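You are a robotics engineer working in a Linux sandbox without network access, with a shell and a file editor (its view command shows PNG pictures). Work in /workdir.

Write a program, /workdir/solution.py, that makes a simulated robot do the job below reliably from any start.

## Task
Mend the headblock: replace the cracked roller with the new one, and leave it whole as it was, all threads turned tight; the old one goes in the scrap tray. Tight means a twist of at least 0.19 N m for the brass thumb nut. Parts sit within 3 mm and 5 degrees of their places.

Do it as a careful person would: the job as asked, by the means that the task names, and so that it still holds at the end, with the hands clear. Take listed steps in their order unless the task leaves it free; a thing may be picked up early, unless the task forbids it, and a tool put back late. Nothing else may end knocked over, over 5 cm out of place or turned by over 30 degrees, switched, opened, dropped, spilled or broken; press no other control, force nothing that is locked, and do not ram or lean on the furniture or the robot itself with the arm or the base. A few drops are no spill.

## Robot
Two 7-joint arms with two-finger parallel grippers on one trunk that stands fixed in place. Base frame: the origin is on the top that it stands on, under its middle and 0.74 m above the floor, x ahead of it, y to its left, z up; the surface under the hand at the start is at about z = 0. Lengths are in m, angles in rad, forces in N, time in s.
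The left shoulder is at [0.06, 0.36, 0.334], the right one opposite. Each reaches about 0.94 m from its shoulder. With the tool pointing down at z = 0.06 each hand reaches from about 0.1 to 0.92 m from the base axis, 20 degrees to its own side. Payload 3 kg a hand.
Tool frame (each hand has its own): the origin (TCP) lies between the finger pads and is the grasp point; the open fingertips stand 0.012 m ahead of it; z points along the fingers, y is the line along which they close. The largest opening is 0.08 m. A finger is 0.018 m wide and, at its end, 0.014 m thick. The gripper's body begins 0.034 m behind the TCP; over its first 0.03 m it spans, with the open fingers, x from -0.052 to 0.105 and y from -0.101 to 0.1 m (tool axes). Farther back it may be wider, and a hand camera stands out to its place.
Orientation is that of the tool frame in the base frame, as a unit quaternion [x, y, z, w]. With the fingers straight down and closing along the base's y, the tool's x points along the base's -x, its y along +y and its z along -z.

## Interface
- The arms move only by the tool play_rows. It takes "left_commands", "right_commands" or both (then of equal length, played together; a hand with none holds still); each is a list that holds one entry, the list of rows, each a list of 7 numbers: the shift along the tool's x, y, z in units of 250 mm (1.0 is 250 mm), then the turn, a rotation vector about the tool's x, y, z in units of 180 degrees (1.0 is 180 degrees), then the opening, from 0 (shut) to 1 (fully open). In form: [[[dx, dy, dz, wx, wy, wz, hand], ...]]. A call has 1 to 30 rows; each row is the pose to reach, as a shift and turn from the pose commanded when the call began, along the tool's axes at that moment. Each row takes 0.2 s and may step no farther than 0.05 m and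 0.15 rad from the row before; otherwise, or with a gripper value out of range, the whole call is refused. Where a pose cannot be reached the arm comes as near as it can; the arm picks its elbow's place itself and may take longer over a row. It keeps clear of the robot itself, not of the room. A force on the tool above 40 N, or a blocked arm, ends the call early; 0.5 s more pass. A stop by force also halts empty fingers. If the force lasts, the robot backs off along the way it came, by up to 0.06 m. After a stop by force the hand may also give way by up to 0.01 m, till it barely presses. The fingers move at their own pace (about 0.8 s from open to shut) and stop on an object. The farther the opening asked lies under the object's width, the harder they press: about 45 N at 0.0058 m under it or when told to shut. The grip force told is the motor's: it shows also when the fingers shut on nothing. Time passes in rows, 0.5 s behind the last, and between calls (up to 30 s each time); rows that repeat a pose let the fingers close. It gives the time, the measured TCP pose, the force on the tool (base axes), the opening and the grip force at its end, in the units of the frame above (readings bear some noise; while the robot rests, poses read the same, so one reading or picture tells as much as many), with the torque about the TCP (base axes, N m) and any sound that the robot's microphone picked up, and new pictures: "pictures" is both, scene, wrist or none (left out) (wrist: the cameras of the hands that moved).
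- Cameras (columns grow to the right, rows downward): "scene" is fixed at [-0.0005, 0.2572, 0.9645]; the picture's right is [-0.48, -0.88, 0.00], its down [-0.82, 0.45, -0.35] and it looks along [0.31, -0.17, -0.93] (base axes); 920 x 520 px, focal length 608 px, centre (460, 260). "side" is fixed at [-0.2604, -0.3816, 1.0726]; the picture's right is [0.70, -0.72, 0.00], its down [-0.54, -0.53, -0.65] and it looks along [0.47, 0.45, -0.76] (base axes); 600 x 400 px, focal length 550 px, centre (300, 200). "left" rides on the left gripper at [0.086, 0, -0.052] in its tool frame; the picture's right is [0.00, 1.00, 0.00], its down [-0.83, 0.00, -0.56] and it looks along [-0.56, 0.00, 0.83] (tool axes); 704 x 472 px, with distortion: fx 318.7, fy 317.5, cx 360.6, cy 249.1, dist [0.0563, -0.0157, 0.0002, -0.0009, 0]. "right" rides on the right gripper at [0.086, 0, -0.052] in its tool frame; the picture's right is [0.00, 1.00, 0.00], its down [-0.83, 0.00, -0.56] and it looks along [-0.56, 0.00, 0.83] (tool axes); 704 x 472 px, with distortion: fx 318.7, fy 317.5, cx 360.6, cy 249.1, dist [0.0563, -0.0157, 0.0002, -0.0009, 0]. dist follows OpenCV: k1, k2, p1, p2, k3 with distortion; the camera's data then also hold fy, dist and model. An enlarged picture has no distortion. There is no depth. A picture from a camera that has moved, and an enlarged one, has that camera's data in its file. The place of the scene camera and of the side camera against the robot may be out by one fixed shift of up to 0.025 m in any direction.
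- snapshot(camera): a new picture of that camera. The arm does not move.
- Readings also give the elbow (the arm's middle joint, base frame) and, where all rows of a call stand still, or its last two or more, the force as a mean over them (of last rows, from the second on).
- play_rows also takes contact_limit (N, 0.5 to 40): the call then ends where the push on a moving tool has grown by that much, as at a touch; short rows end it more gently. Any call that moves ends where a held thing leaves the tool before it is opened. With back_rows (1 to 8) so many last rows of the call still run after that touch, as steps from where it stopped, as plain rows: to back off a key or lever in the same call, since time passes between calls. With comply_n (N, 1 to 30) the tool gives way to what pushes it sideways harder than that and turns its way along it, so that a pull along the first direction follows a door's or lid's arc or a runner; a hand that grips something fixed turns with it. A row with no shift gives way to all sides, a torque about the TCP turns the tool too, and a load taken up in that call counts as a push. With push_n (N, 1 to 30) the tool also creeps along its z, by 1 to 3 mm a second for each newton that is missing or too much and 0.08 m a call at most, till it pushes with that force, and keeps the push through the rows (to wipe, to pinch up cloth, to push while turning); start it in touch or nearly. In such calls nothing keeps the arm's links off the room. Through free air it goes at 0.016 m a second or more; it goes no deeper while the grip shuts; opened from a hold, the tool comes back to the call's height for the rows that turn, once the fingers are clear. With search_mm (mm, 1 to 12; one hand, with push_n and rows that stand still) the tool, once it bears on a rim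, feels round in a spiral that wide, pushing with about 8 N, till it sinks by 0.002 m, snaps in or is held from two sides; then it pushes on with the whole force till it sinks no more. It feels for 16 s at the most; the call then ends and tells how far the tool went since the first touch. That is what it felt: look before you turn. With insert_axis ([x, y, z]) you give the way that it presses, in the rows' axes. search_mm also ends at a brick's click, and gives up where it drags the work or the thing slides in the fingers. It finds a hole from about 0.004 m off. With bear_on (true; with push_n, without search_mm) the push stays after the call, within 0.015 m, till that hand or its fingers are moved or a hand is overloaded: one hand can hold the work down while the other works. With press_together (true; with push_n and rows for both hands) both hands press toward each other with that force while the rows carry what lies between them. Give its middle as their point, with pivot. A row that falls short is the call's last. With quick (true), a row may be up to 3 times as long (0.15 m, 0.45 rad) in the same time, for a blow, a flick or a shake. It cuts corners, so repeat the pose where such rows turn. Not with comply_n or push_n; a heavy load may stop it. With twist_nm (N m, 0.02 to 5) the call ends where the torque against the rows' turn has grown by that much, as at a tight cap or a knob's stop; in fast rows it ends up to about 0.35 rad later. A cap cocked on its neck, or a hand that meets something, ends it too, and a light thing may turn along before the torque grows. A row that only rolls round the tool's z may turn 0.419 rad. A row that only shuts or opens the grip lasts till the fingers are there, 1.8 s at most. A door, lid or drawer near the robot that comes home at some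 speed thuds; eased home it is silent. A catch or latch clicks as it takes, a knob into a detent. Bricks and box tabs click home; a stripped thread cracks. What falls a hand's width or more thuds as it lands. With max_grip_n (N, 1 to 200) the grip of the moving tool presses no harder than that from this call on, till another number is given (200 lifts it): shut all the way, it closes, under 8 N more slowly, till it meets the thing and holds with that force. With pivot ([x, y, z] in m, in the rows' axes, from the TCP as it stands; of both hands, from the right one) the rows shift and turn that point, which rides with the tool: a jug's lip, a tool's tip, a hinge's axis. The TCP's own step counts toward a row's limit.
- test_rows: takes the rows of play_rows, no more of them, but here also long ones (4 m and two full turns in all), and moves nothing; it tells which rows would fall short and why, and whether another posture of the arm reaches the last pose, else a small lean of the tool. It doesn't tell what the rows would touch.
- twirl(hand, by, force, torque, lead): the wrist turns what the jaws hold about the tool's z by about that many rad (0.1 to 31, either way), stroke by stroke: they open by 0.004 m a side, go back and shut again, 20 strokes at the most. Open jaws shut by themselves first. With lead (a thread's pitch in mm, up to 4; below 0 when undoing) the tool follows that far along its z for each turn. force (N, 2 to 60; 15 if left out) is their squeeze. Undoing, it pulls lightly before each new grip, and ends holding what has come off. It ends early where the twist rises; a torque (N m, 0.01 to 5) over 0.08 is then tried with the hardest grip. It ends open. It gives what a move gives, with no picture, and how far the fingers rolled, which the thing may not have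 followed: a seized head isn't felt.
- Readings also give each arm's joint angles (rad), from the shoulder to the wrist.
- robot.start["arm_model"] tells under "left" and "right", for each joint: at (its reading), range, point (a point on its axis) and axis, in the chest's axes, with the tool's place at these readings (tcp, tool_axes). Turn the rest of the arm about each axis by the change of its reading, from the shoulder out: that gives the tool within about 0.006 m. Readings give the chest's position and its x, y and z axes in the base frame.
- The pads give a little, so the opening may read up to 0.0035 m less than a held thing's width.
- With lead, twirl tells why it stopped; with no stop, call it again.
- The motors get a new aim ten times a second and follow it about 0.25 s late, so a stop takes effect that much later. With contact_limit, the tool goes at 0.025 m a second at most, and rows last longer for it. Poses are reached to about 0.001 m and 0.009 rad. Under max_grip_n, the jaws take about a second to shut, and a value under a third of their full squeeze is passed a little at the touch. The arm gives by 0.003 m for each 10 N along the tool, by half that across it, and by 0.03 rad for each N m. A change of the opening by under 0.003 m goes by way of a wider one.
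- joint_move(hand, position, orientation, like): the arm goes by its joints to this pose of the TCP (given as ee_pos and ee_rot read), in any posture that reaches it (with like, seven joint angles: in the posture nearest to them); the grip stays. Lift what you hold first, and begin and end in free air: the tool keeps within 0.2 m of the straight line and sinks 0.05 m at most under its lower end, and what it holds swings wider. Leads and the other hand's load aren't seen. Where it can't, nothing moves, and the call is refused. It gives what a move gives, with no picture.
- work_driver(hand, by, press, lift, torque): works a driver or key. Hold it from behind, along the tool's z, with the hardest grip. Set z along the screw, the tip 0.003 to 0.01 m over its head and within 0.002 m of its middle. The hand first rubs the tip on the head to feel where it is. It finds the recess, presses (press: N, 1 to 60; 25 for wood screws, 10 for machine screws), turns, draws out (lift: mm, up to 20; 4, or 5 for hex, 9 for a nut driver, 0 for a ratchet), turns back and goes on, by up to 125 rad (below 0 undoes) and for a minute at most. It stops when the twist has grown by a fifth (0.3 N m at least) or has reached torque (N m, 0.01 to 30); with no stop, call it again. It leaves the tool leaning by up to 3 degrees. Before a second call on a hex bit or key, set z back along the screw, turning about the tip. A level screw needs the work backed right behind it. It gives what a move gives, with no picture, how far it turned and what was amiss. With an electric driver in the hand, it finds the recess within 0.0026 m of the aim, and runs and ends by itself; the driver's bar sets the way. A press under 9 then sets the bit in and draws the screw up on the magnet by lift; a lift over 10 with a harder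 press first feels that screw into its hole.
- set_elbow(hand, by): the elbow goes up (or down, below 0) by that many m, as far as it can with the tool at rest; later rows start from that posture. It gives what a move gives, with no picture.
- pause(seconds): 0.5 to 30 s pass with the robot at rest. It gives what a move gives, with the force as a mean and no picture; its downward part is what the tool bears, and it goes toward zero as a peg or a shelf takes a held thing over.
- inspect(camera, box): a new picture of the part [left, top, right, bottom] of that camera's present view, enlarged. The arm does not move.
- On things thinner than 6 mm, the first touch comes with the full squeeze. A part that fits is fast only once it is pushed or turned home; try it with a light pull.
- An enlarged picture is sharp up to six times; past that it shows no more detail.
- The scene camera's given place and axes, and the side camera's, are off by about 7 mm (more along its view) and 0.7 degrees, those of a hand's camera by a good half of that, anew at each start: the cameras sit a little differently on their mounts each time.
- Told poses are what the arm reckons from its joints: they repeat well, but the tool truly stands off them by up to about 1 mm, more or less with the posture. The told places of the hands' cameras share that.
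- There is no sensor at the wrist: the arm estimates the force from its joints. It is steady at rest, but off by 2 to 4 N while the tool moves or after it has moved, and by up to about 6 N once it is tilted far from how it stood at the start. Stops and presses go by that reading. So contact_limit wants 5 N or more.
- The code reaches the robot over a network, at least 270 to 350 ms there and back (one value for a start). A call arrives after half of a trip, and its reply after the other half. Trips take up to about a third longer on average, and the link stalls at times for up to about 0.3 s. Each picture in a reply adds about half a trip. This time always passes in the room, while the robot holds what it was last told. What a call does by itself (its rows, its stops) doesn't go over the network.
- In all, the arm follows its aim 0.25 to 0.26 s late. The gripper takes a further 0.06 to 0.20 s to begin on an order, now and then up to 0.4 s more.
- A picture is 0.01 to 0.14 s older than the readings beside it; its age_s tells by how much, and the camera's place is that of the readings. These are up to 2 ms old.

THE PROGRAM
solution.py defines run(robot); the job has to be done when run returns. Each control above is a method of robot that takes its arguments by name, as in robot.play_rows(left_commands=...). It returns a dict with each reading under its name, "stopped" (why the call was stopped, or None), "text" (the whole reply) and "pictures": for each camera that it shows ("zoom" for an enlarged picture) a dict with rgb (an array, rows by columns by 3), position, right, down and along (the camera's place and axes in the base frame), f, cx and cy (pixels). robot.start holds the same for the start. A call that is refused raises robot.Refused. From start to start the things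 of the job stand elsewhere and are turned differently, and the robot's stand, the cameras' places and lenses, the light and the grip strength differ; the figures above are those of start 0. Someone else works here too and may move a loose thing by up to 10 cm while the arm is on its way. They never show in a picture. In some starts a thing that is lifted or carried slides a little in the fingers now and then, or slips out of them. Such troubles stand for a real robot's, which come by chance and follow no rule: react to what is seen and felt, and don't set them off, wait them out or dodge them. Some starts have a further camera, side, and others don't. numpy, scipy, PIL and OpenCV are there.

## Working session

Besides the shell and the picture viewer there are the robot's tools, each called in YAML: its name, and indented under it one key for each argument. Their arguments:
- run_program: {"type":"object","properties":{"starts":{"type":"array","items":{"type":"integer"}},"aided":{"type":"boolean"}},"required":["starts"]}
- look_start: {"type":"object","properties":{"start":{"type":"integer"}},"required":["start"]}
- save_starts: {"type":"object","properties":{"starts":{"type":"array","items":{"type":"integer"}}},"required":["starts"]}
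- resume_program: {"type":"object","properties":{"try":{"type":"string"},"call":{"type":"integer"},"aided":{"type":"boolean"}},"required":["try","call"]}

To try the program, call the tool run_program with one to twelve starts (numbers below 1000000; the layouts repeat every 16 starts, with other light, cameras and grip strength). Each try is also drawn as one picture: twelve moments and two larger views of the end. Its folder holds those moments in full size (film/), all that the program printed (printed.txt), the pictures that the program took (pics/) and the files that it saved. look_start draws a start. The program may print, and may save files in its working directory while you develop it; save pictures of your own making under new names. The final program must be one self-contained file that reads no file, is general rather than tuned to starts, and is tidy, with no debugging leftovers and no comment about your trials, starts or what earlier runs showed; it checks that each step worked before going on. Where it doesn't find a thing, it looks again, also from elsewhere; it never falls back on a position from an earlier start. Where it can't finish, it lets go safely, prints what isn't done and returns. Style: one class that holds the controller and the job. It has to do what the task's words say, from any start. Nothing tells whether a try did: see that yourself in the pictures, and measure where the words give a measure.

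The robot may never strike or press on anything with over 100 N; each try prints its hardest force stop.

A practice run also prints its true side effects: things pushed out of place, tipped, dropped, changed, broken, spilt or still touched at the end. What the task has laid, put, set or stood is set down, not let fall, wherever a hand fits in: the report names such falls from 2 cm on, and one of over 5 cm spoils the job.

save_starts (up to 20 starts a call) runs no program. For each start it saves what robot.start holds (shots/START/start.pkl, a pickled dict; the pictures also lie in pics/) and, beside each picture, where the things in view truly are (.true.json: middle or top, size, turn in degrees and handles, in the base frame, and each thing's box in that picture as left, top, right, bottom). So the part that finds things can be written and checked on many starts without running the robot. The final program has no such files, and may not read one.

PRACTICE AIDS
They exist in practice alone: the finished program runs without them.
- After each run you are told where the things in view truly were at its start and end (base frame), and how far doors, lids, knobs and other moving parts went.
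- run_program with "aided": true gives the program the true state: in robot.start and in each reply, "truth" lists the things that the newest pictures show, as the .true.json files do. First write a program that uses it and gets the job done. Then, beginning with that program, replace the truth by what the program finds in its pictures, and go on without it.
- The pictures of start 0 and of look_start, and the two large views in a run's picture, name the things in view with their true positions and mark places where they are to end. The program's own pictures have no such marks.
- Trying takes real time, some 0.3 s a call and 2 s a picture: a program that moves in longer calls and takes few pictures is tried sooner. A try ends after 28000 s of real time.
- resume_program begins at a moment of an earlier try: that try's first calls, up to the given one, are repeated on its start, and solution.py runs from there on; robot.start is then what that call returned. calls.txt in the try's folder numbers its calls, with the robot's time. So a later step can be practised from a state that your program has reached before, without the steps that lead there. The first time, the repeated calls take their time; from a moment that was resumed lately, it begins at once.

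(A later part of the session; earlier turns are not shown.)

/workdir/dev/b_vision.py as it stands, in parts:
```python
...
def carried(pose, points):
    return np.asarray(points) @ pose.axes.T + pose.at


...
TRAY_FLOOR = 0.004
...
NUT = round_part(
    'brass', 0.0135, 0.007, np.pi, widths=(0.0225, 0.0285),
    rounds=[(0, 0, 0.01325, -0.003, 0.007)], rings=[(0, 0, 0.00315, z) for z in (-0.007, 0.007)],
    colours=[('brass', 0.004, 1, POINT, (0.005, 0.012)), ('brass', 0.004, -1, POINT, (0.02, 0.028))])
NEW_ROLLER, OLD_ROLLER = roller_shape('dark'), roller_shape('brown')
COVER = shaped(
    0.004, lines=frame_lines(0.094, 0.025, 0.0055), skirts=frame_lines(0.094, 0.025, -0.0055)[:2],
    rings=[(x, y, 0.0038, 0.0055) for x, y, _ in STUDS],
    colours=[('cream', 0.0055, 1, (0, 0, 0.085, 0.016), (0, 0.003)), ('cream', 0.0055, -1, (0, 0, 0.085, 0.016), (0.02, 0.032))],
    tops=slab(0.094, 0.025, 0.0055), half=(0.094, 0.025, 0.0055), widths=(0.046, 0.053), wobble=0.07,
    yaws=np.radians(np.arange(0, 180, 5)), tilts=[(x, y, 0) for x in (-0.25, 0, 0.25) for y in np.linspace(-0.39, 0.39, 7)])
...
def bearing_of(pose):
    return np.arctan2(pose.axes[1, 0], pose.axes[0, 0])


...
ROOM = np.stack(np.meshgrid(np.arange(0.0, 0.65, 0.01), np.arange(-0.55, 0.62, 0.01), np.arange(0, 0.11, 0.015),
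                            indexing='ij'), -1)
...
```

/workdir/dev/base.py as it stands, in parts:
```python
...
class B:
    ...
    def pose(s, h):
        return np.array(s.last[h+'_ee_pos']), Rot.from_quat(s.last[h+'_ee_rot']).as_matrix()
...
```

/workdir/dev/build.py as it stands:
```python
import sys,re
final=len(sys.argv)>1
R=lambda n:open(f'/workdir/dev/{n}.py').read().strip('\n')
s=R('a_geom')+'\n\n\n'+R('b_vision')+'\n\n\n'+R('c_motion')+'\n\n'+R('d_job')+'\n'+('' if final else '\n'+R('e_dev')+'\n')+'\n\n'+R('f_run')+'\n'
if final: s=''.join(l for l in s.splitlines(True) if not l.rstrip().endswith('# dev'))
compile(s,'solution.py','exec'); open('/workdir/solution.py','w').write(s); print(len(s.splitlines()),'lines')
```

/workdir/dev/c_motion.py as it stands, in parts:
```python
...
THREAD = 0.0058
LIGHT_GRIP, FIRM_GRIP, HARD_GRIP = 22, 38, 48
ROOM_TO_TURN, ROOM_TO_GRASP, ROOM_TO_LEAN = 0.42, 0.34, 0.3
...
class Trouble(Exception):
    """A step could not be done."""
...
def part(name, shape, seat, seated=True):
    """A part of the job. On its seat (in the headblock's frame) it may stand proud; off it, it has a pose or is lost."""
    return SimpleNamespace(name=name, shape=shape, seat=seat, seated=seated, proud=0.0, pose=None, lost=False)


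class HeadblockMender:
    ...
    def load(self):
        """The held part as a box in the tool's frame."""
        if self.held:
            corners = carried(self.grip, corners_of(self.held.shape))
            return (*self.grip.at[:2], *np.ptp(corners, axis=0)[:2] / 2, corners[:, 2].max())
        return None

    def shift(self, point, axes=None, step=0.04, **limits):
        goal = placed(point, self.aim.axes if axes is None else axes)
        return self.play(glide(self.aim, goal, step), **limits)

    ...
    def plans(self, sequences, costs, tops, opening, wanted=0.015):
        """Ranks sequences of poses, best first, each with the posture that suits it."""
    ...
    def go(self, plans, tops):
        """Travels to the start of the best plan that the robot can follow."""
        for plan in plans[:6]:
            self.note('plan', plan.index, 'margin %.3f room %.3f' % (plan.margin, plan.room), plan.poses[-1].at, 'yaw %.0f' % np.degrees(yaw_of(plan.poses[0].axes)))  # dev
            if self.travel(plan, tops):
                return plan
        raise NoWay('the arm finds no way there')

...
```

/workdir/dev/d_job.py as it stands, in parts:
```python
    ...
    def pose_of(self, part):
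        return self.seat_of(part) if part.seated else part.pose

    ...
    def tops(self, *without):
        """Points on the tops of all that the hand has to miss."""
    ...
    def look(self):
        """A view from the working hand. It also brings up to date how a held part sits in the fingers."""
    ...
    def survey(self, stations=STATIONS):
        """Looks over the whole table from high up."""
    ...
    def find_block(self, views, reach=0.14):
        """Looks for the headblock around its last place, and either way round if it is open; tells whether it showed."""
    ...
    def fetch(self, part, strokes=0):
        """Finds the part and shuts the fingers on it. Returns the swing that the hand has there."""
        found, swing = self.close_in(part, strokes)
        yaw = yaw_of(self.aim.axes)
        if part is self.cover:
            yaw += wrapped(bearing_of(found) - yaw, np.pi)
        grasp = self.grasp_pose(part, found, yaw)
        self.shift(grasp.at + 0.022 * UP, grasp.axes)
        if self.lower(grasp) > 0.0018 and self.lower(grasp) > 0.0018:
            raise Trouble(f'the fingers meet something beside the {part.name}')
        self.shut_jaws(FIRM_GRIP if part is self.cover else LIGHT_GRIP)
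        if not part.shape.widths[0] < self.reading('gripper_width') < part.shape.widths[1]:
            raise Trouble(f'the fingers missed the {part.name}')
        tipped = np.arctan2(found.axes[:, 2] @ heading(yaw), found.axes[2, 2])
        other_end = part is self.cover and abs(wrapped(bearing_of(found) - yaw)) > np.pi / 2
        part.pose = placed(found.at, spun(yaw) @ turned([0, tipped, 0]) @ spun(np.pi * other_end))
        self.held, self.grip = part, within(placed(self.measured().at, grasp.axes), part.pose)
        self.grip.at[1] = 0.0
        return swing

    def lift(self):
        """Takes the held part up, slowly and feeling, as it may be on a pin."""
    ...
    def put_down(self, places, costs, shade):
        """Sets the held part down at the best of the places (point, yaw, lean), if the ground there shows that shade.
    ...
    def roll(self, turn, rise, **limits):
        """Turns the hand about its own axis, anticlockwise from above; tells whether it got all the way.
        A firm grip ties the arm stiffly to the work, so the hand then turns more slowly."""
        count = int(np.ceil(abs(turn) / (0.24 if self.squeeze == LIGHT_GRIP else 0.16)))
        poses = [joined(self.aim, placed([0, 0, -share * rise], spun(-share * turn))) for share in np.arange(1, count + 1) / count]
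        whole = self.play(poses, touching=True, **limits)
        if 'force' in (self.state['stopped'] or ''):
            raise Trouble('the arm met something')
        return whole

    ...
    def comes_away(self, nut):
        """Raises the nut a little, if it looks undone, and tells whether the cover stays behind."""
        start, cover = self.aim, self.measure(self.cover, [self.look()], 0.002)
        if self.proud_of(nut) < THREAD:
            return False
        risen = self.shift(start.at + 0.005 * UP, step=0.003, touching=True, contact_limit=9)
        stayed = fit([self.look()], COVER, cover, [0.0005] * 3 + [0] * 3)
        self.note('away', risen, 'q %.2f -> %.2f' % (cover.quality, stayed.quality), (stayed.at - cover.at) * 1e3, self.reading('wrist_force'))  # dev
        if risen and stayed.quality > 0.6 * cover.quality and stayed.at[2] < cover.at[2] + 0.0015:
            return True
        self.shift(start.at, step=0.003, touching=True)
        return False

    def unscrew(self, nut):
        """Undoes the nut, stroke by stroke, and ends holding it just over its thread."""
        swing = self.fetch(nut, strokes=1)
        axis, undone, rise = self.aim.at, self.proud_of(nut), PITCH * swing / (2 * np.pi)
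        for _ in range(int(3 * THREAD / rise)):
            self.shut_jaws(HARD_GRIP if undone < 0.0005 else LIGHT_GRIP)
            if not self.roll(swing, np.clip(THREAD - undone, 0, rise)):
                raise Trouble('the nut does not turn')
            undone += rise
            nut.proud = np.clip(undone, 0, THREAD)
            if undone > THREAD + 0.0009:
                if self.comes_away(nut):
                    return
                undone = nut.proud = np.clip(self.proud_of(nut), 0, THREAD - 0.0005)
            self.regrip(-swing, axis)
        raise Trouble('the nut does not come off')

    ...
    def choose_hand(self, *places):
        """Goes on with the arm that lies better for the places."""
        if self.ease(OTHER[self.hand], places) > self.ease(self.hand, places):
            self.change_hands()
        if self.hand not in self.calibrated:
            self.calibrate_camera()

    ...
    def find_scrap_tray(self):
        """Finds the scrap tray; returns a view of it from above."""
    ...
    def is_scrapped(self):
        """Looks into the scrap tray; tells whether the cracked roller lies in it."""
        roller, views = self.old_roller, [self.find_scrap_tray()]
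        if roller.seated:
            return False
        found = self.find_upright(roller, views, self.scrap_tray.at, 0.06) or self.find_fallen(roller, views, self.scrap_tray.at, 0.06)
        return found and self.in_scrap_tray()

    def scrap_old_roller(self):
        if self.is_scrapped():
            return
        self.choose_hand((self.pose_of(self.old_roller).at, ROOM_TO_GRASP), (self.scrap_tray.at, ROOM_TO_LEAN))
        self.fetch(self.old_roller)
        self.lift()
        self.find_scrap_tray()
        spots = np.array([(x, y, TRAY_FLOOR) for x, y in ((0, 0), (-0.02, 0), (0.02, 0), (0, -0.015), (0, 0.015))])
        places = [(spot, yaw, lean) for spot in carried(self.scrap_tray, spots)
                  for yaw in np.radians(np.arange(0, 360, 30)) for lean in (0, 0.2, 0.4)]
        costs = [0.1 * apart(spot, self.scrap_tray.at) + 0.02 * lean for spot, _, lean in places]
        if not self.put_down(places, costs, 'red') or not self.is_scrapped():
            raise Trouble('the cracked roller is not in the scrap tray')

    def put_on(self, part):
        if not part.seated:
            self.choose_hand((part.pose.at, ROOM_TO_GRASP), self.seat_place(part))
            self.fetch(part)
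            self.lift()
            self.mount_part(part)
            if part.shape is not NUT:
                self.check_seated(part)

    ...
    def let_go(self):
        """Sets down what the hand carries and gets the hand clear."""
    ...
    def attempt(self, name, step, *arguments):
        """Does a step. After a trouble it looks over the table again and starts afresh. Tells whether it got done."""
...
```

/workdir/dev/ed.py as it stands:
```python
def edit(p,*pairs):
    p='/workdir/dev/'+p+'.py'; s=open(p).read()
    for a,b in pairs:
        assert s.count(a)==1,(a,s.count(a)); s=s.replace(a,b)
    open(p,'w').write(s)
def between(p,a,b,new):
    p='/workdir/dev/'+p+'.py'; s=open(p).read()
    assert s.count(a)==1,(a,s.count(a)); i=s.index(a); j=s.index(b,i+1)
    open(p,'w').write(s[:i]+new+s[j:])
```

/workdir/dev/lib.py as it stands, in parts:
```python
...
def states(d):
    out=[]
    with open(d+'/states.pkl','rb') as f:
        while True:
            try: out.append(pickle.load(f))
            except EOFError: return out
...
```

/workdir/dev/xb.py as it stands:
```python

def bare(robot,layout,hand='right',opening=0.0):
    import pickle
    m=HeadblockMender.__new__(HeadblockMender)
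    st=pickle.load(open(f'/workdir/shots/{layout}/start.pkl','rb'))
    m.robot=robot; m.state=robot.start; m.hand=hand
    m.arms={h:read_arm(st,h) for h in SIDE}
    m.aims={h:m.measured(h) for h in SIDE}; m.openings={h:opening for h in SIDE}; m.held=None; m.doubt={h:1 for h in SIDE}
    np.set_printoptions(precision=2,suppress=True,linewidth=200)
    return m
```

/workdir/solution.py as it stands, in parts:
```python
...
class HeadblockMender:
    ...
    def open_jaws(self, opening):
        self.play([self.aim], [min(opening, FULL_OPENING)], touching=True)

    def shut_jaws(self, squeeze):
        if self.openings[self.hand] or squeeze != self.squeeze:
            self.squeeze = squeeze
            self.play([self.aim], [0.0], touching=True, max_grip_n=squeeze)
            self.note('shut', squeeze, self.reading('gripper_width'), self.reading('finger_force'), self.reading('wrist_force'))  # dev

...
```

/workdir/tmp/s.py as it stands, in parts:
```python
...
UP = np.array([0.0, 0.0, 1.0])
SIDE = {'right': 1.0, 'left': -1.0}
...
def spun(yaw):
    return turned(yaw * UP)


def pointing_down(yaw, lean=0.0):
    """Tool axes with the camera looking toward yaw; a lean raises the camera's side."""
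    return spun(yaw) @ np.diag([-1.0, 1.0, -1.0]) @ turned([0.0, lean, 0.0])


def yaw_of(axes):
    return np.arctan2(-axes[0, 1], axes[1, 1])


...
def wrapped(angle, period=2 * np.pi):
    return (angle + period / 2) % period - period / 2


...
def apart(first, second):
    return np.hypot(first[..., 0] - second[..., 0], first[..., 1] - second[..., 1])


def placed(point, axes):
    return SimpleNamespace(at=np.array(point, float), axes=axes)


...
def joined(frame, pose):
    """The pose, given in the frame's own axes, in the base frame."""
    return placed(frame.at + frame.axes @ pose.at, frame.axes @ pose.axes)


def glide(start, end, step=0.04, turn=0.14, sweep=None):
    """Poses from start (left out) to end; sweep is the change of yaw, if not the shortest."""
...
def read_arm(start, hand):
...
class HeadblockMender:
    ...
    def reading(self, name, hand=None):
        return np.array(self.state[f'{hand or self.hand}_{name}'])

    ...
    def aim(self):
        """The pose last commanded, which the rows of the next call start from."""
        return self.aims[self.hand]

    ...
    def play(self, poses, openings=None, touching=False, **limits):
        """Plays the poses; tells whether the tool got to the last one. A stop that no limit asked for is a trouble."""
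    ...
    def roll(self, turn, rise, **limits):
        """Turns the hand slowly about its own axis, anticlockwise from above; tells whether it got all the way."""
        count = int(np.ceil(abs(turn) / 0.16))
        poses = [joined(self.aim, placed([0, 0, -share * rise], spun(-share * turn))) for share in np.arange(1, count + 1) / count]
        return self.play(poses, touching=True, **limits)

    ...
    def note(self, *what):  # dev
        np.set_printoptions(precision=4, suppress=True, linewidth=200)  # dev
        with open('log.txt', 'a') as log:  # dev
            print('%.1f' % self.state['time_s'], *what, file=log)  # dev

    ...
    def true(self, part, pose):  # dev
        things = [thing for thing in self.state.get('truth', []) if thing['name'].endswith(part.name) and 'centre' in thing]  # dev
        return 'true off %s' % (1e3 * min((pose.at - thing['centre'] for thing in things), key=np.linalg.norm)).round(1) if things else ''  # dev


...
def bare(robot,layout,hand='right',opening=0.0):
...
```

```bash
cd /workdir; grep -n TROUBLE runs/031_*/log.txt; dev/lg 031_start118 205 262 "look|sight"; for s in 114 128; do grep -E "STEP|block q" runs/031_start$s/log.txt | cut -c1-75 | tr -s ' '; done
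```

```text
runs/031_start118/log.txt:93:274.8 TROUBLE the arm met something
runs/031_start121/log.txt:170:483.0 TROUBLE the cracked roller slipped out of the fingers
runs/031_start121/log.txt:351:855.4 TROUBLE the nut slipped out of the fingers
206.3 regrip 0.0264 [0.138 0.1796 0.0794] [ 1.1 -1.4 0. ] -0.04
212.9 regrip 0.0264 [0.1383 0.1804 0.0795] [ 0.6 -0.7 -0.3] 0.0
219.2 regrip 0.0264 [0.1382 0.1796 0.0798] [ 1.7 -0.6 -1.3] 0.0
225.4 regrip 0.0264 [0.138 0.1799 0.0794] [ 0.6 -0.5 -0.8] -0.12
227.7 grip nut q 0.95 [ 0.1749 -0.1858 0.433 -0.0028 0.763 0.0006] w 0.0264 true off [-0. -0.1 0.4]
227.7 proud 6.367401750508317 5.8
229.6 grip nut q 0.97 [-0.1968 -0.056 -0.1959 -0.004 0.0087 0.0009] w 0.0264 true off [-0.5 -0. -0.2]
229.6 away True q 0.92 -> 0.94 [-0.1973 -0.0928 0.0429] [ 1.9 -0.6 -1.9]
232.2 plan 32 margin 0.043 room 0.022 [ 0.2399 -0.0503 0.019 ] yaw 120
236.5 grip nut q 0.86 [-0.0756 0.2901 0.3332 0.0009 -0.5458 -0. ] w 0.0264 true off [-0.7 0.6 0.4]
240.4 stop row 7 contact [ 0.2402 -0.0502 0.0152] [ 0.2401 -0.0502 0.0114] [ 0.5 -0.3 -0.2]
240.4 lower gap -0.2 off [ 0.1 -0. ] [ 0.5 -0.3 -0.2]
243.5 STEP take off the second nut
243.5 plan 2 margin 0.018 room 0.045 [0.1902 0.0331 0.0725] yaw 45
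247.2 block q 0.92 s 362 [ 0.1647 0.1067 -0. ] [ 0.5832 0.175 -0.0453] turn 0.13 true off [ -0.3 0.7 -35. ]
249.3 fetch nut q 0.85 [0.1909 0.0335 0.0652] [-0.0584 0.2004 0.2497] true off [-0.1 0.5 0.2]
252.9 lower gap 0.1 off [0.7 0.3] [ 1.2 -1.5 -0.2]
255.0 shut 22 0.0248 19.8 [ 1.3 -1.4 0.9]
255.0 proud 0.24620977789380216 0.0
256.6 shut 48 0.0244 40.7 [ 1.7 -1.5 1.1]
0.0 STEP find the headblock
40.8 STEP take off the first nut
50.7 block q 0.84 s 364 [0.3665 0.1673 0.0001] [0.6767 0.1009 0.0959] turn 
168.5 STEP take off the second nut
177.6 block q 0.79 s 324 [ 0.3648 0.167 -0.0004] [-1.6697 -0.3267 -0.4009
299.9 STEP take off the cover
302.7 block q 0.87 s 245 [ 0.3646 0.1657 -0.0001] [-0.2178 -1.2978 -0.1436
321.7 STEP look into the headblock
324.2 block q 0.70 s 366 [ 0.3648 0.1661 -0. ] [ 0.1726 0.3882 -0.0034
324.2 STEP put the cracked roller in the scrap tray
332.0 block q 0.57 s 319 [0.3645 0.166 0.0002] [-0.2405 -0.0906 0.1829] t
356.6 STEP put the new roller on
376.0 block q 0.56 s 294 [ 0.366 0.1658 -0.0004] [ 1.4775 -0.1238 -0.4038
392.5 STEP put the cover on
413.4 block q 0.69 s 213 [0.365 0.1662 0. ] [-0.9901 0.3247 0.0088] t
416.2 block q 0.70 s 215 [0.365 0.1662 0.0001] [-0.0546 0.0101 0.0784] t
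429.1 STEP do up the first nut
443.9 block q 0.59 s 106 [0.3647 0.1657 0.0001] [-0.2647 -0.4701 0.1219] t
452.2 block q 0.87 s 274 [0.3646 0.165 0. ] [-0.0912 -0.7198 0.0209] t
562.8 STEP do up the second nut
580.7 block q 0.86 s 353 [0.3633 0.1648 0. ] [-1.3405 -0.136 0.0221] t
589.2 block q 0.86 s 391 [ 0.3633 0.1641 -0.0001] [ 0.0094 -0.796 -0.0878
697.7 STEP see that the cracked roller is still in the tray
0.0 STEP find the headblock
41.0 STEP take off the first nut
49.9 block q 0.90 s 413 [ 0.3105 0.1543 -0.0002] [ 0.3463 -0.2034 -0.2188]
176.6 STEP take off the second nut
179.2 block q 0.82 s 319 [ 0.3097 0.1536 -0.0001] [-0.7108 -0.7623 -0.1469
307.4 STEP take off the cover
310.9 block q 0.84 s 223 [0.3091 0.1512 0.0003] [-0.6541 -2.3613 0.2846] t
333.4 STEP look into the headblock
335.8 block q 0.66 s 350 [ 0.3085 0.1522 -0.0001] [-0.5639 1.0245 -0.1434
335.8 STEP put the cracked roller in the scrap tray
343.9 block q 0.57 s 323 [0.3088 0.1526 0.0002] [0.3145 0.3329 0.1685] turn
369.6 STEP put the new roller on
388.3 block q 0.44 s 238 [0.3088 0.1523 0.0002] [-0.0534 -0.2676 0.2326] t
398.3 STEP put the cover on
422.6 block q 0.47 s 138 [0.3093 0.1518 0. ] [ 0.4615 -0.4559 0.0428] t
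425.4 block q 0.47 s 139 [0.3092 0.1518 0.0001] [-0.0536 -0.0037 0.0964] t
434.9 STEP do up the first nut
451.7 block q 0.76 s 260 [0.3094 0.1516 0. ] [ 0.1569 -0.2759 0.0327] t
466.8 block q 0.88 s 264 [0.3093 0.1524 0.0002] [-0.0177 0.8206 0.1518] t
579.5 STEP do up the second nut
595.8 block q 0.89 s 321 [ 0.3089 0.1516 -0.0002] [-0.4891 -0.7863 -0.2409
604.4 block q 0.86 s 256 [ 0.3089 0.1514 -0.0001] [ 0.0216 -0.1862 -0.1224
717.7 STEP see that the cracked roller is still in the tray
```

View /workdir/runs/028_start102/film.png

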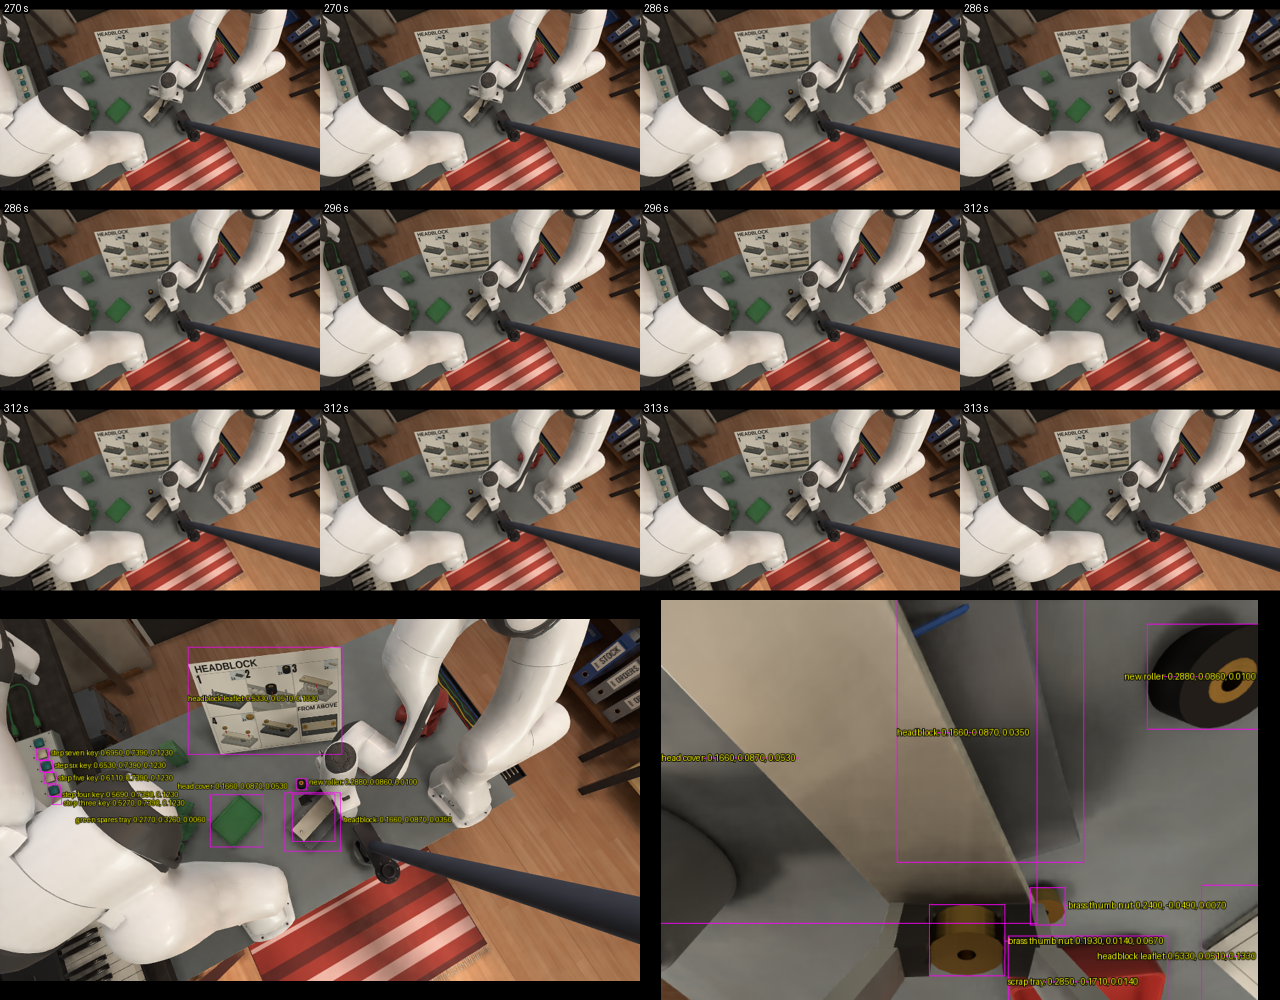

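```bash
cd /workdir && dev/lg 031_start118 256 300 "look|sight"; grep -E " (25|26|27|28)[0-9]\.[0-9] s" runs/031_start118/calls.txt | tr '\n' ';'; echo; dev/lg 031_start121 470 560 "sight|plan|look"; echo; dev/lg 031_start121 835 935 "plan|look"
```

```text
256.6 shut 48 0.0244 40.7 [ 1.7 -1.5 1.1]
270.0 regrip 0.0244 [0.1919 0.0328 0.073 ] [ 2. -2.9 0.4] -0.1
271.6 shut 22 0.0246 22.0 [ 2.7 -5. 0.6]
274.8 stop row 12 : the force on the tool passed its limit at 40 N (the readings are from after the stop) [0.1912 0.0329 0.0733] [0.1909 0.0335 0.074 ] [ 0.2 -2.5 -1.1]
274.8 TROUBLE the arm met something
277.5 STEP take off the second nut
293.0 block q 0.80 s 452 [0.1646 0.1067 0.0001] [-0.0968 -0.0829 0.0547] turn 0.01 true off [ -0.4 0.7 -34.9]
293.0 plan 2 margin 0.019 room 0.045 [0.1909 0.0332 0.0732] yaw 45
298.0 block q 0.91 s 360 [0.1647 0.1064 0. ] [ 0.0495 -0.2142 0.0443] turn 0.04 true off [ -0.3 0.4 -35. ]
110 251.0 s play_rows;111 252.9 s play_rows;112 255.0 s play_rows;113 256.6 s play_rows;114 263.5 s play_rows;115 270.0 s play_rows;116 271.6 s play_rows;117 274.8 s play_rows;118 276.0 s play_rows;119 277.5 s play_rows;120 278.6 s play_rows;121 279.0 s test_rows;122 285.1 s play_rows;123 285.4 s snapshot;124 286.0 s test_rows;125 289.6 s play_rows;126 289.9 s snapshot;
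473.1 block q 0.55 s 309 [ 0.1634 0.01 -0. ] [ 0.1748 -0.0391 -0.0178] turn 0.01 true off [ 0.4 -0. -35. ]
475.6 fetch cracked roller q 0.79 [ 0.1635 -0.0276 0.0345] [0.5804 0.3652 0.5094] true off [0.5 0.4 0.5]
479.1 lower gap 0.1 off [0. 0.1] [0.6 0.3 1.1]
480.7 shut 22 0.0315 18.7 [ 0.4 -0.1 1.2]
483.0 stop row 6 (left hand): the held thing left the tool [ 0.1635 -0.0281 0.0733] [ 0.1635 -0.0276 0.073 ] [ 0.4 1.6 -1.7]
483.0 TROUBLE the cracked roller slipped out of the fingers
484.4 STEP put the cracked roller in the scrap tray
500.6 block q 0.57 s 417 [0.1644 0.0098 0. ] [ 1.0587 -0.1566 0.0026] turn -0.19 true off [ 0.4 -0.2 -35. ]
514.2 fallen cracked roller [ 0.1632 -0.0278 0.0342] tilt 1 true off [0.2 0.2 0.2]
524.8 block q 0.49 s 276 [ 0.1636 0.0105 -0.0001] [-0.8696 0.6959 -0.0784] turn 0.24 true off [ -0.4 0.5 -35.1]
527.8 fetch cracked roller q 0.80 [ 0.1635 -0.0278 0.0342] [ 0.3796 -0.3438 0.1847] true off [0.5 0.2 0.2]
531.4 lower gap -0.1 off [-0.4 0.1] [0.5 1.5 1. ]
533.0 shut 22 0.0312 19.1 [ 0.8 -2.4 0. ]
538.4 grip cracked roller q 0.73 [-0.524 -0.7388 -0.2548 0.0241 0.0115 0. ] w 0.0312 true off [0. 1.1 0.4]
541.1 grip cracked roller q 0.82 [ 0.105 -0.3703 0.2114 0.0299 0.0803 -0.0008] w 0.0312 true off [0.8 1. 0.3]
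545.1 stop row 7 (left hand): the force on the tool changed by as much as was asked; the commanded pose now lies on the row's line, as far along as the tool got [ 0.3271 -0.2056 0.0249] [ 0.
545.1 lower gap 0.1 off [0.4 0.9] [0.4 1.5 1.2]
549.5 STEP put the new roller on
555.9 HAND right

843.4 sight ['NUT'] | [ 0.2003 -0.1693 0.0073] c1.00 q0.93 t0
845.3 fetch nut q 0.89 [ 0.2001 -0.1694 0.0075] [-0.2756 -0.2737 0.537 ] true off [0.1 0.6 0.5]
848.9 lower gap 0.1 off [-0.3 0. ] [0.7 0.9 0.9]
850.9 shut 22 0.0246 19.6 [0.6 0.7 1.2]
855.4 stop row 6 (left hand): the held thing left the tool [ 0.1905 -0.0829 0.1163] [ 0.1882 -0.0643 0.1282] [ 0.7 0.6 -0.5]
855.4 TROUBLE the nut slipped out of the fingers
856.7 STEP do up the second nut
872.4 sight ['LEAFLET'] | [ 0.5502 -0.0877 -0.0001] c1.11 q0.67 t0 | [ 0.5335 -0.0076 0.0003] c0.69 q0.51 t0 | [ 0.5723 -0.1956 -0.0001] c0.67 q0.47 t0 | [ 0.6079 -0.2549 -0.0001] c0.67 q0.2
872.4 sight ['SCRAP_TRAY'] | [ 0.3265 -0.204 0.0001] c0.91 q0.92 t0 | [ 0.3265 -0.204 0.0001] c0.91 q0.92 t0 | [ 0.3347 -0.1946 0.0001] c0.77 q0.40 t0 | [ 0.331 -0.1948 -0.0001] c0.74 q0.26 
872.4 sight ['SPARES_TRAY'] | [0.2968 0.221 0.0001] c1.00 q0.78 t0 | [ 0.3761 0.4484 -0.0001] c0.68 q0.21 t0 | [ 0.3663 0.4476 -0.0003] c0.68 q0.14 t0 | [ 0.364 0.4659 -0.0002] c0.69 q0.12 t
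872.4 sight [] | [0.1651 0.0107 0.0003] c0.94 q0.80 t0 | [ 0.2734 -0.1912 0.0001] c0.16 q0.09 t0 | [ 0.2512 -0.2111 -0.0001] c0.16 q0.09 t0 | [0.4125 0.0922 0. ] c0.16 q0.06 t0
872.4 block q 0.79 s 411 [0.1651 0.0107 0. ] [0.7935 0.8695 0.0025] turn -0.31 true off [ 2.1 -0.3 -35. ]
886.8 sight ['NUT'] | [ 0.2037 -0.1651 0.0071] c0.99 q0.89 t0 | [ 0.2055 -0.1649 0.016 ] c0.74 q0.31 t154 | [ 0.2235 -0.1361 0.0719] c0.28 q0.23 t125 | [ 0.1708 -0.1362 0.0712] c0.29 q0.14 t
886.8 fallen nut [ 0.2037 -0.1651 0.0071] tilt 0 true off [ 0.7 -0.1 0.1]
896.6 sight ['NUT'] | [ 0.204 -0.1651 0.0072] c1.00 q0.95 t0
898.7 fetch nut q 0.88 [ 0.2038 -0.1652 0.0076] [-0.1376 -0.2767 0.5609] true off [ 0.8 -0.2 0.6]
902.2 lower gap 0.3 off [-0.3 -0.2] [-0.2 0.1 0.4]
904.1 shut 22 0.0264 19.2 [-0.6 1.4 0.4]
908.7 grip nut q 0.94 [ 0.0296 -0.1754 -0.054 -0.0015 0.1679 0.0001] w 0.0264 true off [-0.1 0.1 0.6]
908.7 block q 0.84 s 200 [0.1644 0.0106 0.0001] [-0.7297 -0.1001 0.1178] turn -0.02 true off [ 1.4 -0.4 -34.9]
908.7 stud q 0.40 [ 0.1886 -0.0631 0.0001] [0.8209 0.7025]
912.2 stop row 5 (left hand): the force on the tool changed by as much as was asked; the commanded pose now lies on the row's line, as far along as the tool got [ 0.1887 -0.0635 0.085 ] [ 0.
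912.2 lower gap 6.4 off [ 0.3 -0.3] [0.7 0.8 0.5]
912.2 grip nut q 0.94 [-0.1351 -0.128 -0.4867 -0.002 -1.0834 -0.0005] w 0.0264 true off [-0.1 -0.3 0.7]
916.2 stop row 2 (left hand): it sank and bears again, or is held from two sides [ 0.1874 -0.0641 0.0789] [ 0.1884 -0.0632 0.085 ] [ 0.9 -0.2 1.9]
916.2 grip nut q 0.92 [ 0.0451 -0.0695 0.1841 -0.0017 1.2809 0.0002] w 0.0264 true off [0.7 0.1 0.4]
916.2 felt gap 0.6 [-1.0436 -0.9248 0.3197]
925.2 sight [] | [ 0.1644 0.0108 -0. ] c0.44 q0.79 t0 | [ 0.2507 -0.1135 -0.0002] c0.26 q0.26 t0 | [ 0.2232 -0.1353 0.0004] c0.27 q0.22 t0 | [ 0.1462 -0.1301 0. ] c0.27 q0.18 t0
925.2 block q 0.79 s 221 [0.1644 0.0109 0.0001] [0.0154 0.2764 0.0562] turn -0.10 true off [ 1.4 -0.1 -34.9]
927.9 fetch nut q 0.94 [ 0.1876 -0.0635 0.0708] [-0.0895 0.114 0.0345] true off [ 0.6 0.5 -0.2]
931.3 lower gap 0.2 off [ 0.3 -0.2] [-0.3 -0.4 1. ]
933.1 shut 22 0.0246 19.2 [0.1 1. 1.2]
933.1 proud 5.833842229287817 5.8
```

```bash
cd /workdir && cat > dev/x2.py <<'EOF'
def run(robot):
    m=bare(robot,6); m.note=lambda *a: None; m.squeeze=None
    start=placed([0.1909,0.0335,0.0733],pointing_down(np.radians(45))); m.aims['right']=start
    end=placed(start.at+0.00075*UP,spun(4.71)@start.axes)
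    def roll(turn,step):
        count=int(np.ceil(abs(turn)/step)); rise=turn/6283
        poses=[joined(m.aim,placed([0,0,-s*rise],spun(-s*turn))) for s in np.arange(1,count+1)/count]
        try: m.play(poses,touching=True); return ''
        except Trouble: return 'STOP'+m.state['stopped'].split(' at ')[1][:3]+'y%.0f'%np.degrees(yaw_of(m.aim.axes))
    def opened():
        for _ in range(3):
            with suppress(Trouble): m.open_jaws(0.037); break
    def home():
        opened()
        sweep=-((yaw_of(m.aim.axes)-yaw_of(start.axes)+0.3)%(2*np.pi)-0.3)
        m.play(glide(m.aim,start,turn=0.14,sweep=sweep),touching=True)
    for step,grip in ((0.4,22),(0.4,14),(0.24,22),(0.16,22),(0.16,38),(0.1,38)):
        out=[]
        for k in range(7):
            for turn in (4.71,-4.71):
                opened(); m.shut_jaws(grip)
                r=roll(turn,step); out.append(r or '%.0f'%np.linalg.norm(m.reading('wrist_force')))
                if r:
                    home()
                    if turn<0:
                        m.play(glide(m.aim,placed(start.at,spun(2.4)@start.axes),sweep=2.4),touching=True); m.shut_jaws(12); roll(-2.4,0.16); home()
                    break
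        print(step,grip,' '.join(out),flush=True)
EOF
python3 dev/build.py; cat solution.py dev/xb.py dev/x2.py > tmp/s.py; cp tmp/s.py solution.py
```

```text
1684 lines
```

resume_program:
  try: "031_start118"
  call: 116

```text
start 118: the program ran to its end; ended at 1036 s after 260 calls; force stops 8, the hardest at 40 N; side effects: head nut1 is still touched; picture: runs/032_start118/film.png
truly, at the start (base frame, m): headblock middle [0.165, 0.107, 0.035], turned -70.0 degrees; new roller middle [0.288, 0.086, 0.01], turned 168.0 degrees; head cover middle [0.165, 0.107, 0.053], turned -70.0 degrees; brass thumb nut middle [0.138, 0.18, 0.065], turned -70.0 degrees; brass thumb nut middle [0.191, 0.033, 0.065], turned -70.0 degrees; cracked roller middle [0.166, 0.069, 0.034], turned -70.0 degrees; scrap tray top [0.285, -0.171, 0.004], turned -78.0 degrees; green tile block middle [0.56, 0.41, 0.048], turned 89.0 degrees; headblock leaflet middle [0.533, 0.051, 0.133], turned -110.0 degrees; green tour shirt middle [0.343, 0.541, 0.032], its own corners (two of the hem, then the upper outer ends) [[0.264, 0.537, 0.001], [0.336, 0.545, 0.001], [0.392, 0.443, 0.001], [0.288, 0.618, 0.001]], the middle of its top edge [0.427, 0.519, 0.005], 20% lying open; step two key middle [0.485, 0.739, 0.123], slid to -0.0 (shut 0.0, open 0.003); step three key middle [0.527, 0.739, 0.123], slid to -0.0 (shut 0.0, open 0.003); step four key middle [0.569, 0.739, 0.123], slid to -0.0 (shut 0.0, open 0.003); step five key middle [0.611, 0.739, 0.123], slid to -0.0 (shut 0.0, open 0.003); scrap tray middle [0.285, -0.171, 0.014], turned -78.0 degrees; step six key middle [0.653, 0.739, 0.123], slid to -0.0 (shut 0.0, open 0.003)
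truly, at the end (base frame, m): headblock middle [0.164, 0.106, 0.035], turned -70.0 degrees; new roller middle [0.288, 0.086, 0.01], turned 168.0 degrees; head cover middle [0.165, 0.106, 0.053], turned -70.0 degrees; brass thumb nut middle [0.241, -0.05, 0.007], turned 164.0 degrees; brass thumb nut middle [0.191, 0.033, 0.067], turned -23.0 degrees; cracked roller middle [0.165, 0.068, 0.034], turned -69.0 degrees; scrap tray top [0.285, -0.171, 0.004], turned -78.0 degrees; scrap tray middle [0.285, -0.171, 0.014], turned -78.0 degrees; green spares tray middle [0.277, 0.325, 0.006], turned -67.0 degrees; headblock leaflet middle [0.533, 0.051, 0.133], turned -110.0 degrees; step four key middle [0.569, 0.739, 0.123], slid to -0.0 (shut 0.0, open 0.003); step five key middle [0.611, 0.739, 0.123], slid to -0.0 (shut 0.0, open 0.003); step three key middle [0.527, 0.739, 0.123], slid to -0.0 (shut 0.0, open 0.003); plectrum tin middle [0.14, 0.45, 0.008], turned -87.0 degrees; step six key middle [0.653, 0.739, 0.123], slid to -0.0 (shut 0.0, open 0.003); step two key middle [0.485, 0.739, 0.123], slid to -0.0 (shut 0.0, open 0.003)
truly, parts that move: step two key slides from 0 (shut) to 3 (open) mm: -0 at the start, -0 to -0 on the way, -0 at the end; step three key slides from 0 (shut) to 3 (open) mm: -0 at the start, -0 to -0 on the way, -0 at the end; step four key slides from 0 (shut) to 3 (open) mm: -0 at the start, -0 to -0 on the way, -0 at the end; step five key slides from 0 (shut) to 3 (open) mm: -0 at the start, -0 to -0 on the way, -0 at the end; step six key slides from 0 (shut) to 3 (open) mm: -0 at the start, -0 to -0 on the way, -0 at the end; step seven key slides from 0 (shut) to 3 (open) mm: -0 at the start, -0 to -0 on the way, -0 at the end
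0.4 22 STOP40 y87 STOP40 y132 STOP40 y94 STOP40 y95 STOP40 y94 7 3 7 3
0.4 14 6 5 11 6 6 4 9 5 5 7 8 6 7 6
0.24 22 9 5 STOP40 y138 7 4 7 6 9 3 5 4 5 6
0.16 22 7 5 6 4 10 3 STOP40 y-176 6 6 7 6 4 6
0.16 38 5 5 8 6 5 4 4 2 4 7 1 5 8 5
0.1 38 7 4 4 5 1 1 1 1 4 1 4 1 3 4
```

```bash
cd /workdir; cat > tmp/e.py <<'EOF'
import sys; sys.path.insert(0,'dev')
from ed import *
edit('c_motion',("= 22, 38, 48","= 14, 38, 48"))
edit('d_job',
("self.shut_jaws(FIRM_GRIP if part is self.cover else LIGHT_GRIP)","self.shut_jaws(HARD_GRIP if strokes > 0 else FIRM_GRIP)"),
('''        """Turns the hand about its own axis, anticlockwise from above; tells whether it got all the way.
        A firm grip ties the arm stiffly to the work, so the hand then turns more slowly."""
        count = int(np.ceil(abs(turn) / (0.24 if self.squeeze == LIGHT_GRIP else 0.16)))
''','''        """Turns the hand slowly about its own axis, anticlockwise from above; tells whether it got all the way."""
        count = int(np.ceil(abs(turn) / 0.16))
'''),
("""        risen = self.shift(start.at + 0.005""","""        self.shut_jaws(FIRM_GRIP)
        risen = self.shift(start.at + 0.005"""),
('''"""Undoes the nut, stroke by stroke, and ends holding it just over its thread."""''',
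 '''"""Undoes the nut, stroke by stroke, and ends holding it just over its thread. While a nut
        runs free it is held lightly, so that the arm isn't tied stiffly to the headblock."""'''))
EOF
python3 tmp/e.py && python3 dev/build.py && python3 dev/undef.py; dev/lg 031_start114 440 565 "look|sight|plan" | cut -c1-170
```

```text
1685 lines
undefined set()
no attr {'__dict__'}
unused methods {'mend', '__init__'}
unused {'run'}
443.9 grip nut q 0.98 [ 0.3035 0.5119 -0.2555 0.0173 0.2677 -0.0013] w 0.0246 true off [ 0.8 -0.9 -0.1]
443.9 block q 0.59 s 106 [0.3647 0.1657 0.0001] [-0.2647 -0.4701 0.1219] turn -0.03 true off [ -0.3 -0.3 -34.9]
443.9 stud q 0.57 [0.3617 0.2432 0. ] [ 0.758 -0.4273]
447.9 stop row 7 contact [0.3614 0.2431 0.0785] [0.3612 0.2433 0.0741] [ 1. -0.9 2.8]
447.9 lower gap 0.4 off [ 0.2 -0.2] [ 1. -0.9 2.8]
452.2 block q 0.87 s 274 [0.3646 0.165 0. ] [-0.0912 -0.7198 0.0209] turn -0.21 true off [ 0.6 -1. -35. ]
453.9 fetch nut q 0.93 [0.3616 0.2429 0.071 ] [0.4347 0.0166 0.2461] true off [ 0.6 -1.1 0. ]
457.3 lower gap -0.6 off [-0.1 -0.1] [-1.3 -1.1 2.2]
459.4 shut 22 0.0246 21.6 [-1.6 -0.9 1.8]
459.4 proud 6.046006689122918 5.8
464.3 turn True h 5.05 twist 0.08 base -0.27 False 0.0246 [ 0. -1.5 1. ] [(0.07, -90.0), (0.007, 85.0)]
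470.8 regrip 0.0246 [0.3617 0.2429 0.0774] [-0.4 -0.7 0. ] -0.16
475.6 turn True h 4.30 twist 0.19 base -0.22 False 0.0246 [-1. 0.1 -0.2] [(0.069, 0.0), (0.007, 85.0)]
481.6 regrip 0.0246 [0.3616 0.2431 0.0763] [ 0. -0.6 1.4] -0.03
486.4 turn True h 3.55 twist 0.11 base -0.16 False 0.0246 [-1.3 -0.4 0.6] [(0.069, 90.0), (0.007, 85.0)]
492.4 regrip 0.0246 [0.3615 0.2428 0.0757] [-1. -0.5 0.1] -0.26
497.3 turn True h 2.80 twist 0.08 base -0.21 False 0.0246 [-0.8 -0.1 1.7] [(0.068, 180.0), (0.007, 85.0)]
503.3 regrip 0.0246 [0.3616 0.2434 0.0747] [ 0.3 -1.5 1.1] -0.09
508.1 turn True h 2.05 twist -0.03 base -0.16 False 0.0246 [ 0.6 -1.2 1.9] [(0.067, -90.0), (0.007, 85.0)]
514.0 regrip 0.0246 [0.3617 0.2426 0.0744] [ 0.5 -1. 1.3] -0.13
518.8 turn True h 1.30 twist 0.03 base -0.15 False 0.0246 [-0.8 -0.3 1.6] [(0.066, 0.0), (0.007, 85.0)]
524.8 regrip 0.0246 [0.3617 0.2426 0.0737] [-0.3 -1.8 1.3] -0.1
529.7 turn True h 0.55 twist -0.05 base -0.13 False 0.0246 [1.3 2.5 1.1] [(0.066, 90.0), (0.007, 85.0)]
536.3 regrip 0.0246 [0.3619 0.2429 0.0719] [ 2. -0.7 1.2] -0.1
538.6 shut 38 0.0246 34.4 [ 0.8 0.1 -0.9]
545.4 turn True h -0.20 twist -0.04 base -0.12 False 0.0246 [-0.5 0.4 -0.9] [(0.065, 180.0), (0.007, 85.0)]
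552.4 regrip 0.0244 [0.362 0.2427 0.0738] [ 1. -0.6 1.3] 0.0
554.1 stop row 5 : the torque grew by the amount asked [0.3619 0.243 0.0738] [0.3616 0.2429 0.0725] [-2. -1. 0.8]
554.1 turn False h -0.28 twist -0.14 base -0.10 False 0.0244 [-2. -1. 0.8] [(0.065, 151.0), (0.007, 85.0)]
555.3 turn True h -0.29 twist 0.38 base -0.10 True 0.0244 [-0.9 -4.1 2.5] [(0.065, 150.0), (0.007, 85.0)]
556.5 turn True h -0.30 twist 0.26 base -0.10 True 0.0246 [ 0.8 -2.5 1.4] [(0.065, 147.0), (0.007, 85.0)]
557.7 turn True h -0.31 twist 0.41 base -0.10 True 0.0246 [0.8 1.7 0.5] [(0.065, 145.0), (0.007, 85.0)]
562.8 seated nut q 0.94 [ 1.0341 -0.5669 0.338 ] tilt 1.0 true off [ 0.2 -0.7 0.3]
562.8 STEP do up the second nut
```

```bash
cd /workdir && cat > tmp/e.py <<'EOF'
import sys; sys.path.insert(0,'dev')
from ed import *
between('d_job',"        self.find_scrap_tray()\n        spots","    def put_on(self","""        spots = np.array([(x, y, TRAY_FLOOR) for x, y in ((0, 0), (-0.02, 0), (0.02, 0), (0, -0.015), (0, 0.015))])
        for _ in range(3):
            places = [(spot, yaw, lean) for spot in carried(self.scrap_tray, spots)
                      for yaw in np.radians(np.arange(0, 360, 30)) for lean in (0, 0.2, 0.4)]
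            costs = [0.1 * apart(spot, self.scrap_tray.at) + 0.02 * lean for spot, _, lean in places]
            if self.put_down(places, costs, 'red'):
                break
            self.find_scrap_tray()
        if self.held or not self.is_scrapped():
            raise Trouble('the cracked roller is not in the scrap tray')

""")
EOF
python3 tmp/e.py && python3 dev/build.py && python3 dev/undef.py
cat >> dev/xb.py <<'EOF'

def restore(robot,run,n):
    """the controller as it was at look n of a dev run (resume at the n-th snapshot call)"""
    import pickle
    S=[]
    with open(f'/workdir/runs/{run}/states.pkl','rb') as f:
        with suppress(EOFError):
            while True: S.append(pickle.load(f))
    st=[s for s in S if s['shot']==n][0]
    m=HeadblockMender.__new__(HeadblockMender); m.squeeze=None; m.__dict__.update(st); m.robot=robot; m.views=[]
    m.empty=np.unpackbits(st['empty'])[:ROOM[...,0].size].reshape(ROOM.shape[:3]).astype(bool)
    start=pickle.load(open(f'/workdir/shots/{int(run.split("start")[1])%16}/start.pkl','rb'))
    m.arms={h:read_arm(start,h) for h in SIDE}
    for p in m.parts: p.shape={'nut':NUT,'cover':COVER,'cracked roller':OLD_ROLLER,'new roller':NEW_ROLLER}[p.name]
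    np.set_printoptions(precision=3,suppress=True,linewidth=200)
    return m

def drop_test(m,part,cases):
    """cases: (tag, function giving the point, lean)"""
    for tag,where,yaw,lean in cases:
        t0=m.state['time_s']; m.note('CASE',tag)
        def carry():
            m.choose_hand((m.pose_of(part).at,ROOM_TO_GRASP)); m.fetch(part); m.lift()
            point=where(); tops=m.tops()
            yaws=np.radians(np.arange(0,360,45)) if yaw is None else bearing_of(m.block)+yaw+np.array([0,np.pi])
            poses=[[placed(point-pointing_down(y,lean)@m.grip.at,pointing_down(y,lean))] for y in yaws]
            m.go(m.plans(poses,[0.001*abs(wrapped(y-yaw_of(m.aim.axes))) for y in yaws],tops,0.05),tops)
            with suppress(Trouble):
                w=float(m.reading('gripper_width'))+0.005
                m.play([m.aim]*6,[w]*4+[0.0]*2,touching=True)
                m.play([m.aim]*2,[0.0]*2,touching=True)
            m.let_go()
        if not m.attempt('carry',carry): break
        t1=m.state['time_s']
        m.survey(); m.find_block(m.views,0.25)
        ok=m.attempt('recover',lambda:None)
        m.look()
        print(tag,'OK' if ok else 'FAILED','%.0f+%.0f s'%(t1-t0,m.state['time_s']-t1),'seated' if part.seated else part.pose.at,m.true(part,m.pose_of(part)),flush=True)
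        if not ok: break
EOF
cat > dev/callof <<'EOF'
#!/bin/bash
# callof run : looks with their call numbers and the step they belong to
paste <(grep snapshot /workdir/runs/$1/calls.txt | cut -d' ' -f1) <(awk '/ STEP /{s=$0; sub(/^[0-9.]+ STEP /,"",s)} $2=="look"{print $3, $1, s}' /workdir/runs/$1/log.txt) | awk '{k=$0; sub(/^[0-9]+\t[0-9]+ [0-9.]+ /,"",k); if(k!=p) printf "\n%s:",k; p=k; printf " look%s@%s",$2,$1}'; echo
EOF
chmod +x dev/callof; dev/callof 031_start124; dev/callof 031_start128
```

```text
1688 lines
undefined set()
no attr {'__dict__'}
unused methods {'mend', '__init__'}
unused {'run'}

find the headblock: look1@6 look2@9 look3@12 look4@15 look5@18 look6@21 look7@24 look8@27 look9@30
take off the first nut: look10@33 look11@35 look12@58 look13@60 look14@65
take off the second nut: look15@72 look16@74 look17@97 look18@99 look19@103
take off the cover: look20@110 look21@112 look22@119
look into the headblock: look23@126
put the cracked roller in the scrap tray: look24@129 look25@132 look26@134 look27@141 look28@144 look29@151
put the new roller on: look30@154 look31@156 look32@163 look33@166 look34@168 look35@171 look36@173
put the cover on: look37@176 look38@178 look39@186 look40@189 look41@194 look42@196
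do up the first nut: look43@200 look44@202 look45@209 look46@216 look47@218 look48@247 look49@249
do up the second nut: look50@252 look51@254 look52@261 look53@267 look54@269 look55@300 look56@302
see that the cracked roller is still in the tray: look57@305

find the headblock: look1@6 look2@9 look3@12 look4@15 look5@18 look6@21 look7@24 look8@27 look9@30
take off the first nut: look10@33 look11@35 look12@58 look13@60 look14@65
take off the second nut: look15@72 look16@74 look17@97 look18@99 look19@104
take off the cover: look20@111 look21@113 look22@120
look into the headblock: look23@127
put the cracked roller in the scrap tray: look24@130 look25@133 look26@135 look27@142 look28@145 look29@152
put the new roller on: look30@155 look31@157 look32@164 look33@169 look34@171
put the cover on: look35@175 look36@177 look37@184 look38@187 look39@192 look40@194
do up the first nut: look41@197 look42@199 look43@206 look44@213 look45@215 look46@243 look47@245
do up the second nut: look48@248 look49@250 look50@257 look51@263 look52@265 look53@293 look54@295
see that the cracked roller is still in the tray: look55@298
```

```bash
cd /workdir && cat > dev/x2.py <<'EOF'
def run(robot):
    m=restore(robot,'031_start124',29); p=m.new_roller
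    B=lambda *x: (lambda: carried(m.block,np.array(x)))
    drop_test(m,p,[('side',lambda:np.array([0.36,0.24,0.05]),None,0.95),('heads',B(-0.03,0.0,0.08),None,0),('spindle',B(0.044,-0.016,0.075),None,0),
        ('post',B(0.07,0.006,0.095),None,0),('edge',B(0.02,-0.056,0.08),None,0),('between',B(0.012,-0.02,0.08),None,0),
        ('rim',lambda:carried(m.spares_tray,np.array([0.069,0,0.07])),None,0)])
EOF
cat > dev/xp <<'EOF'
#!/bin/bash
cd /workdir; python3 dev/build.py >/dev/null; cat solution.py dev/xb.py dev/x2.py > tmp/s.py; cp tmp/s.py solution.py
EOF
chmod +x dev/xp; dev/xp
```

```text
(no output)
```

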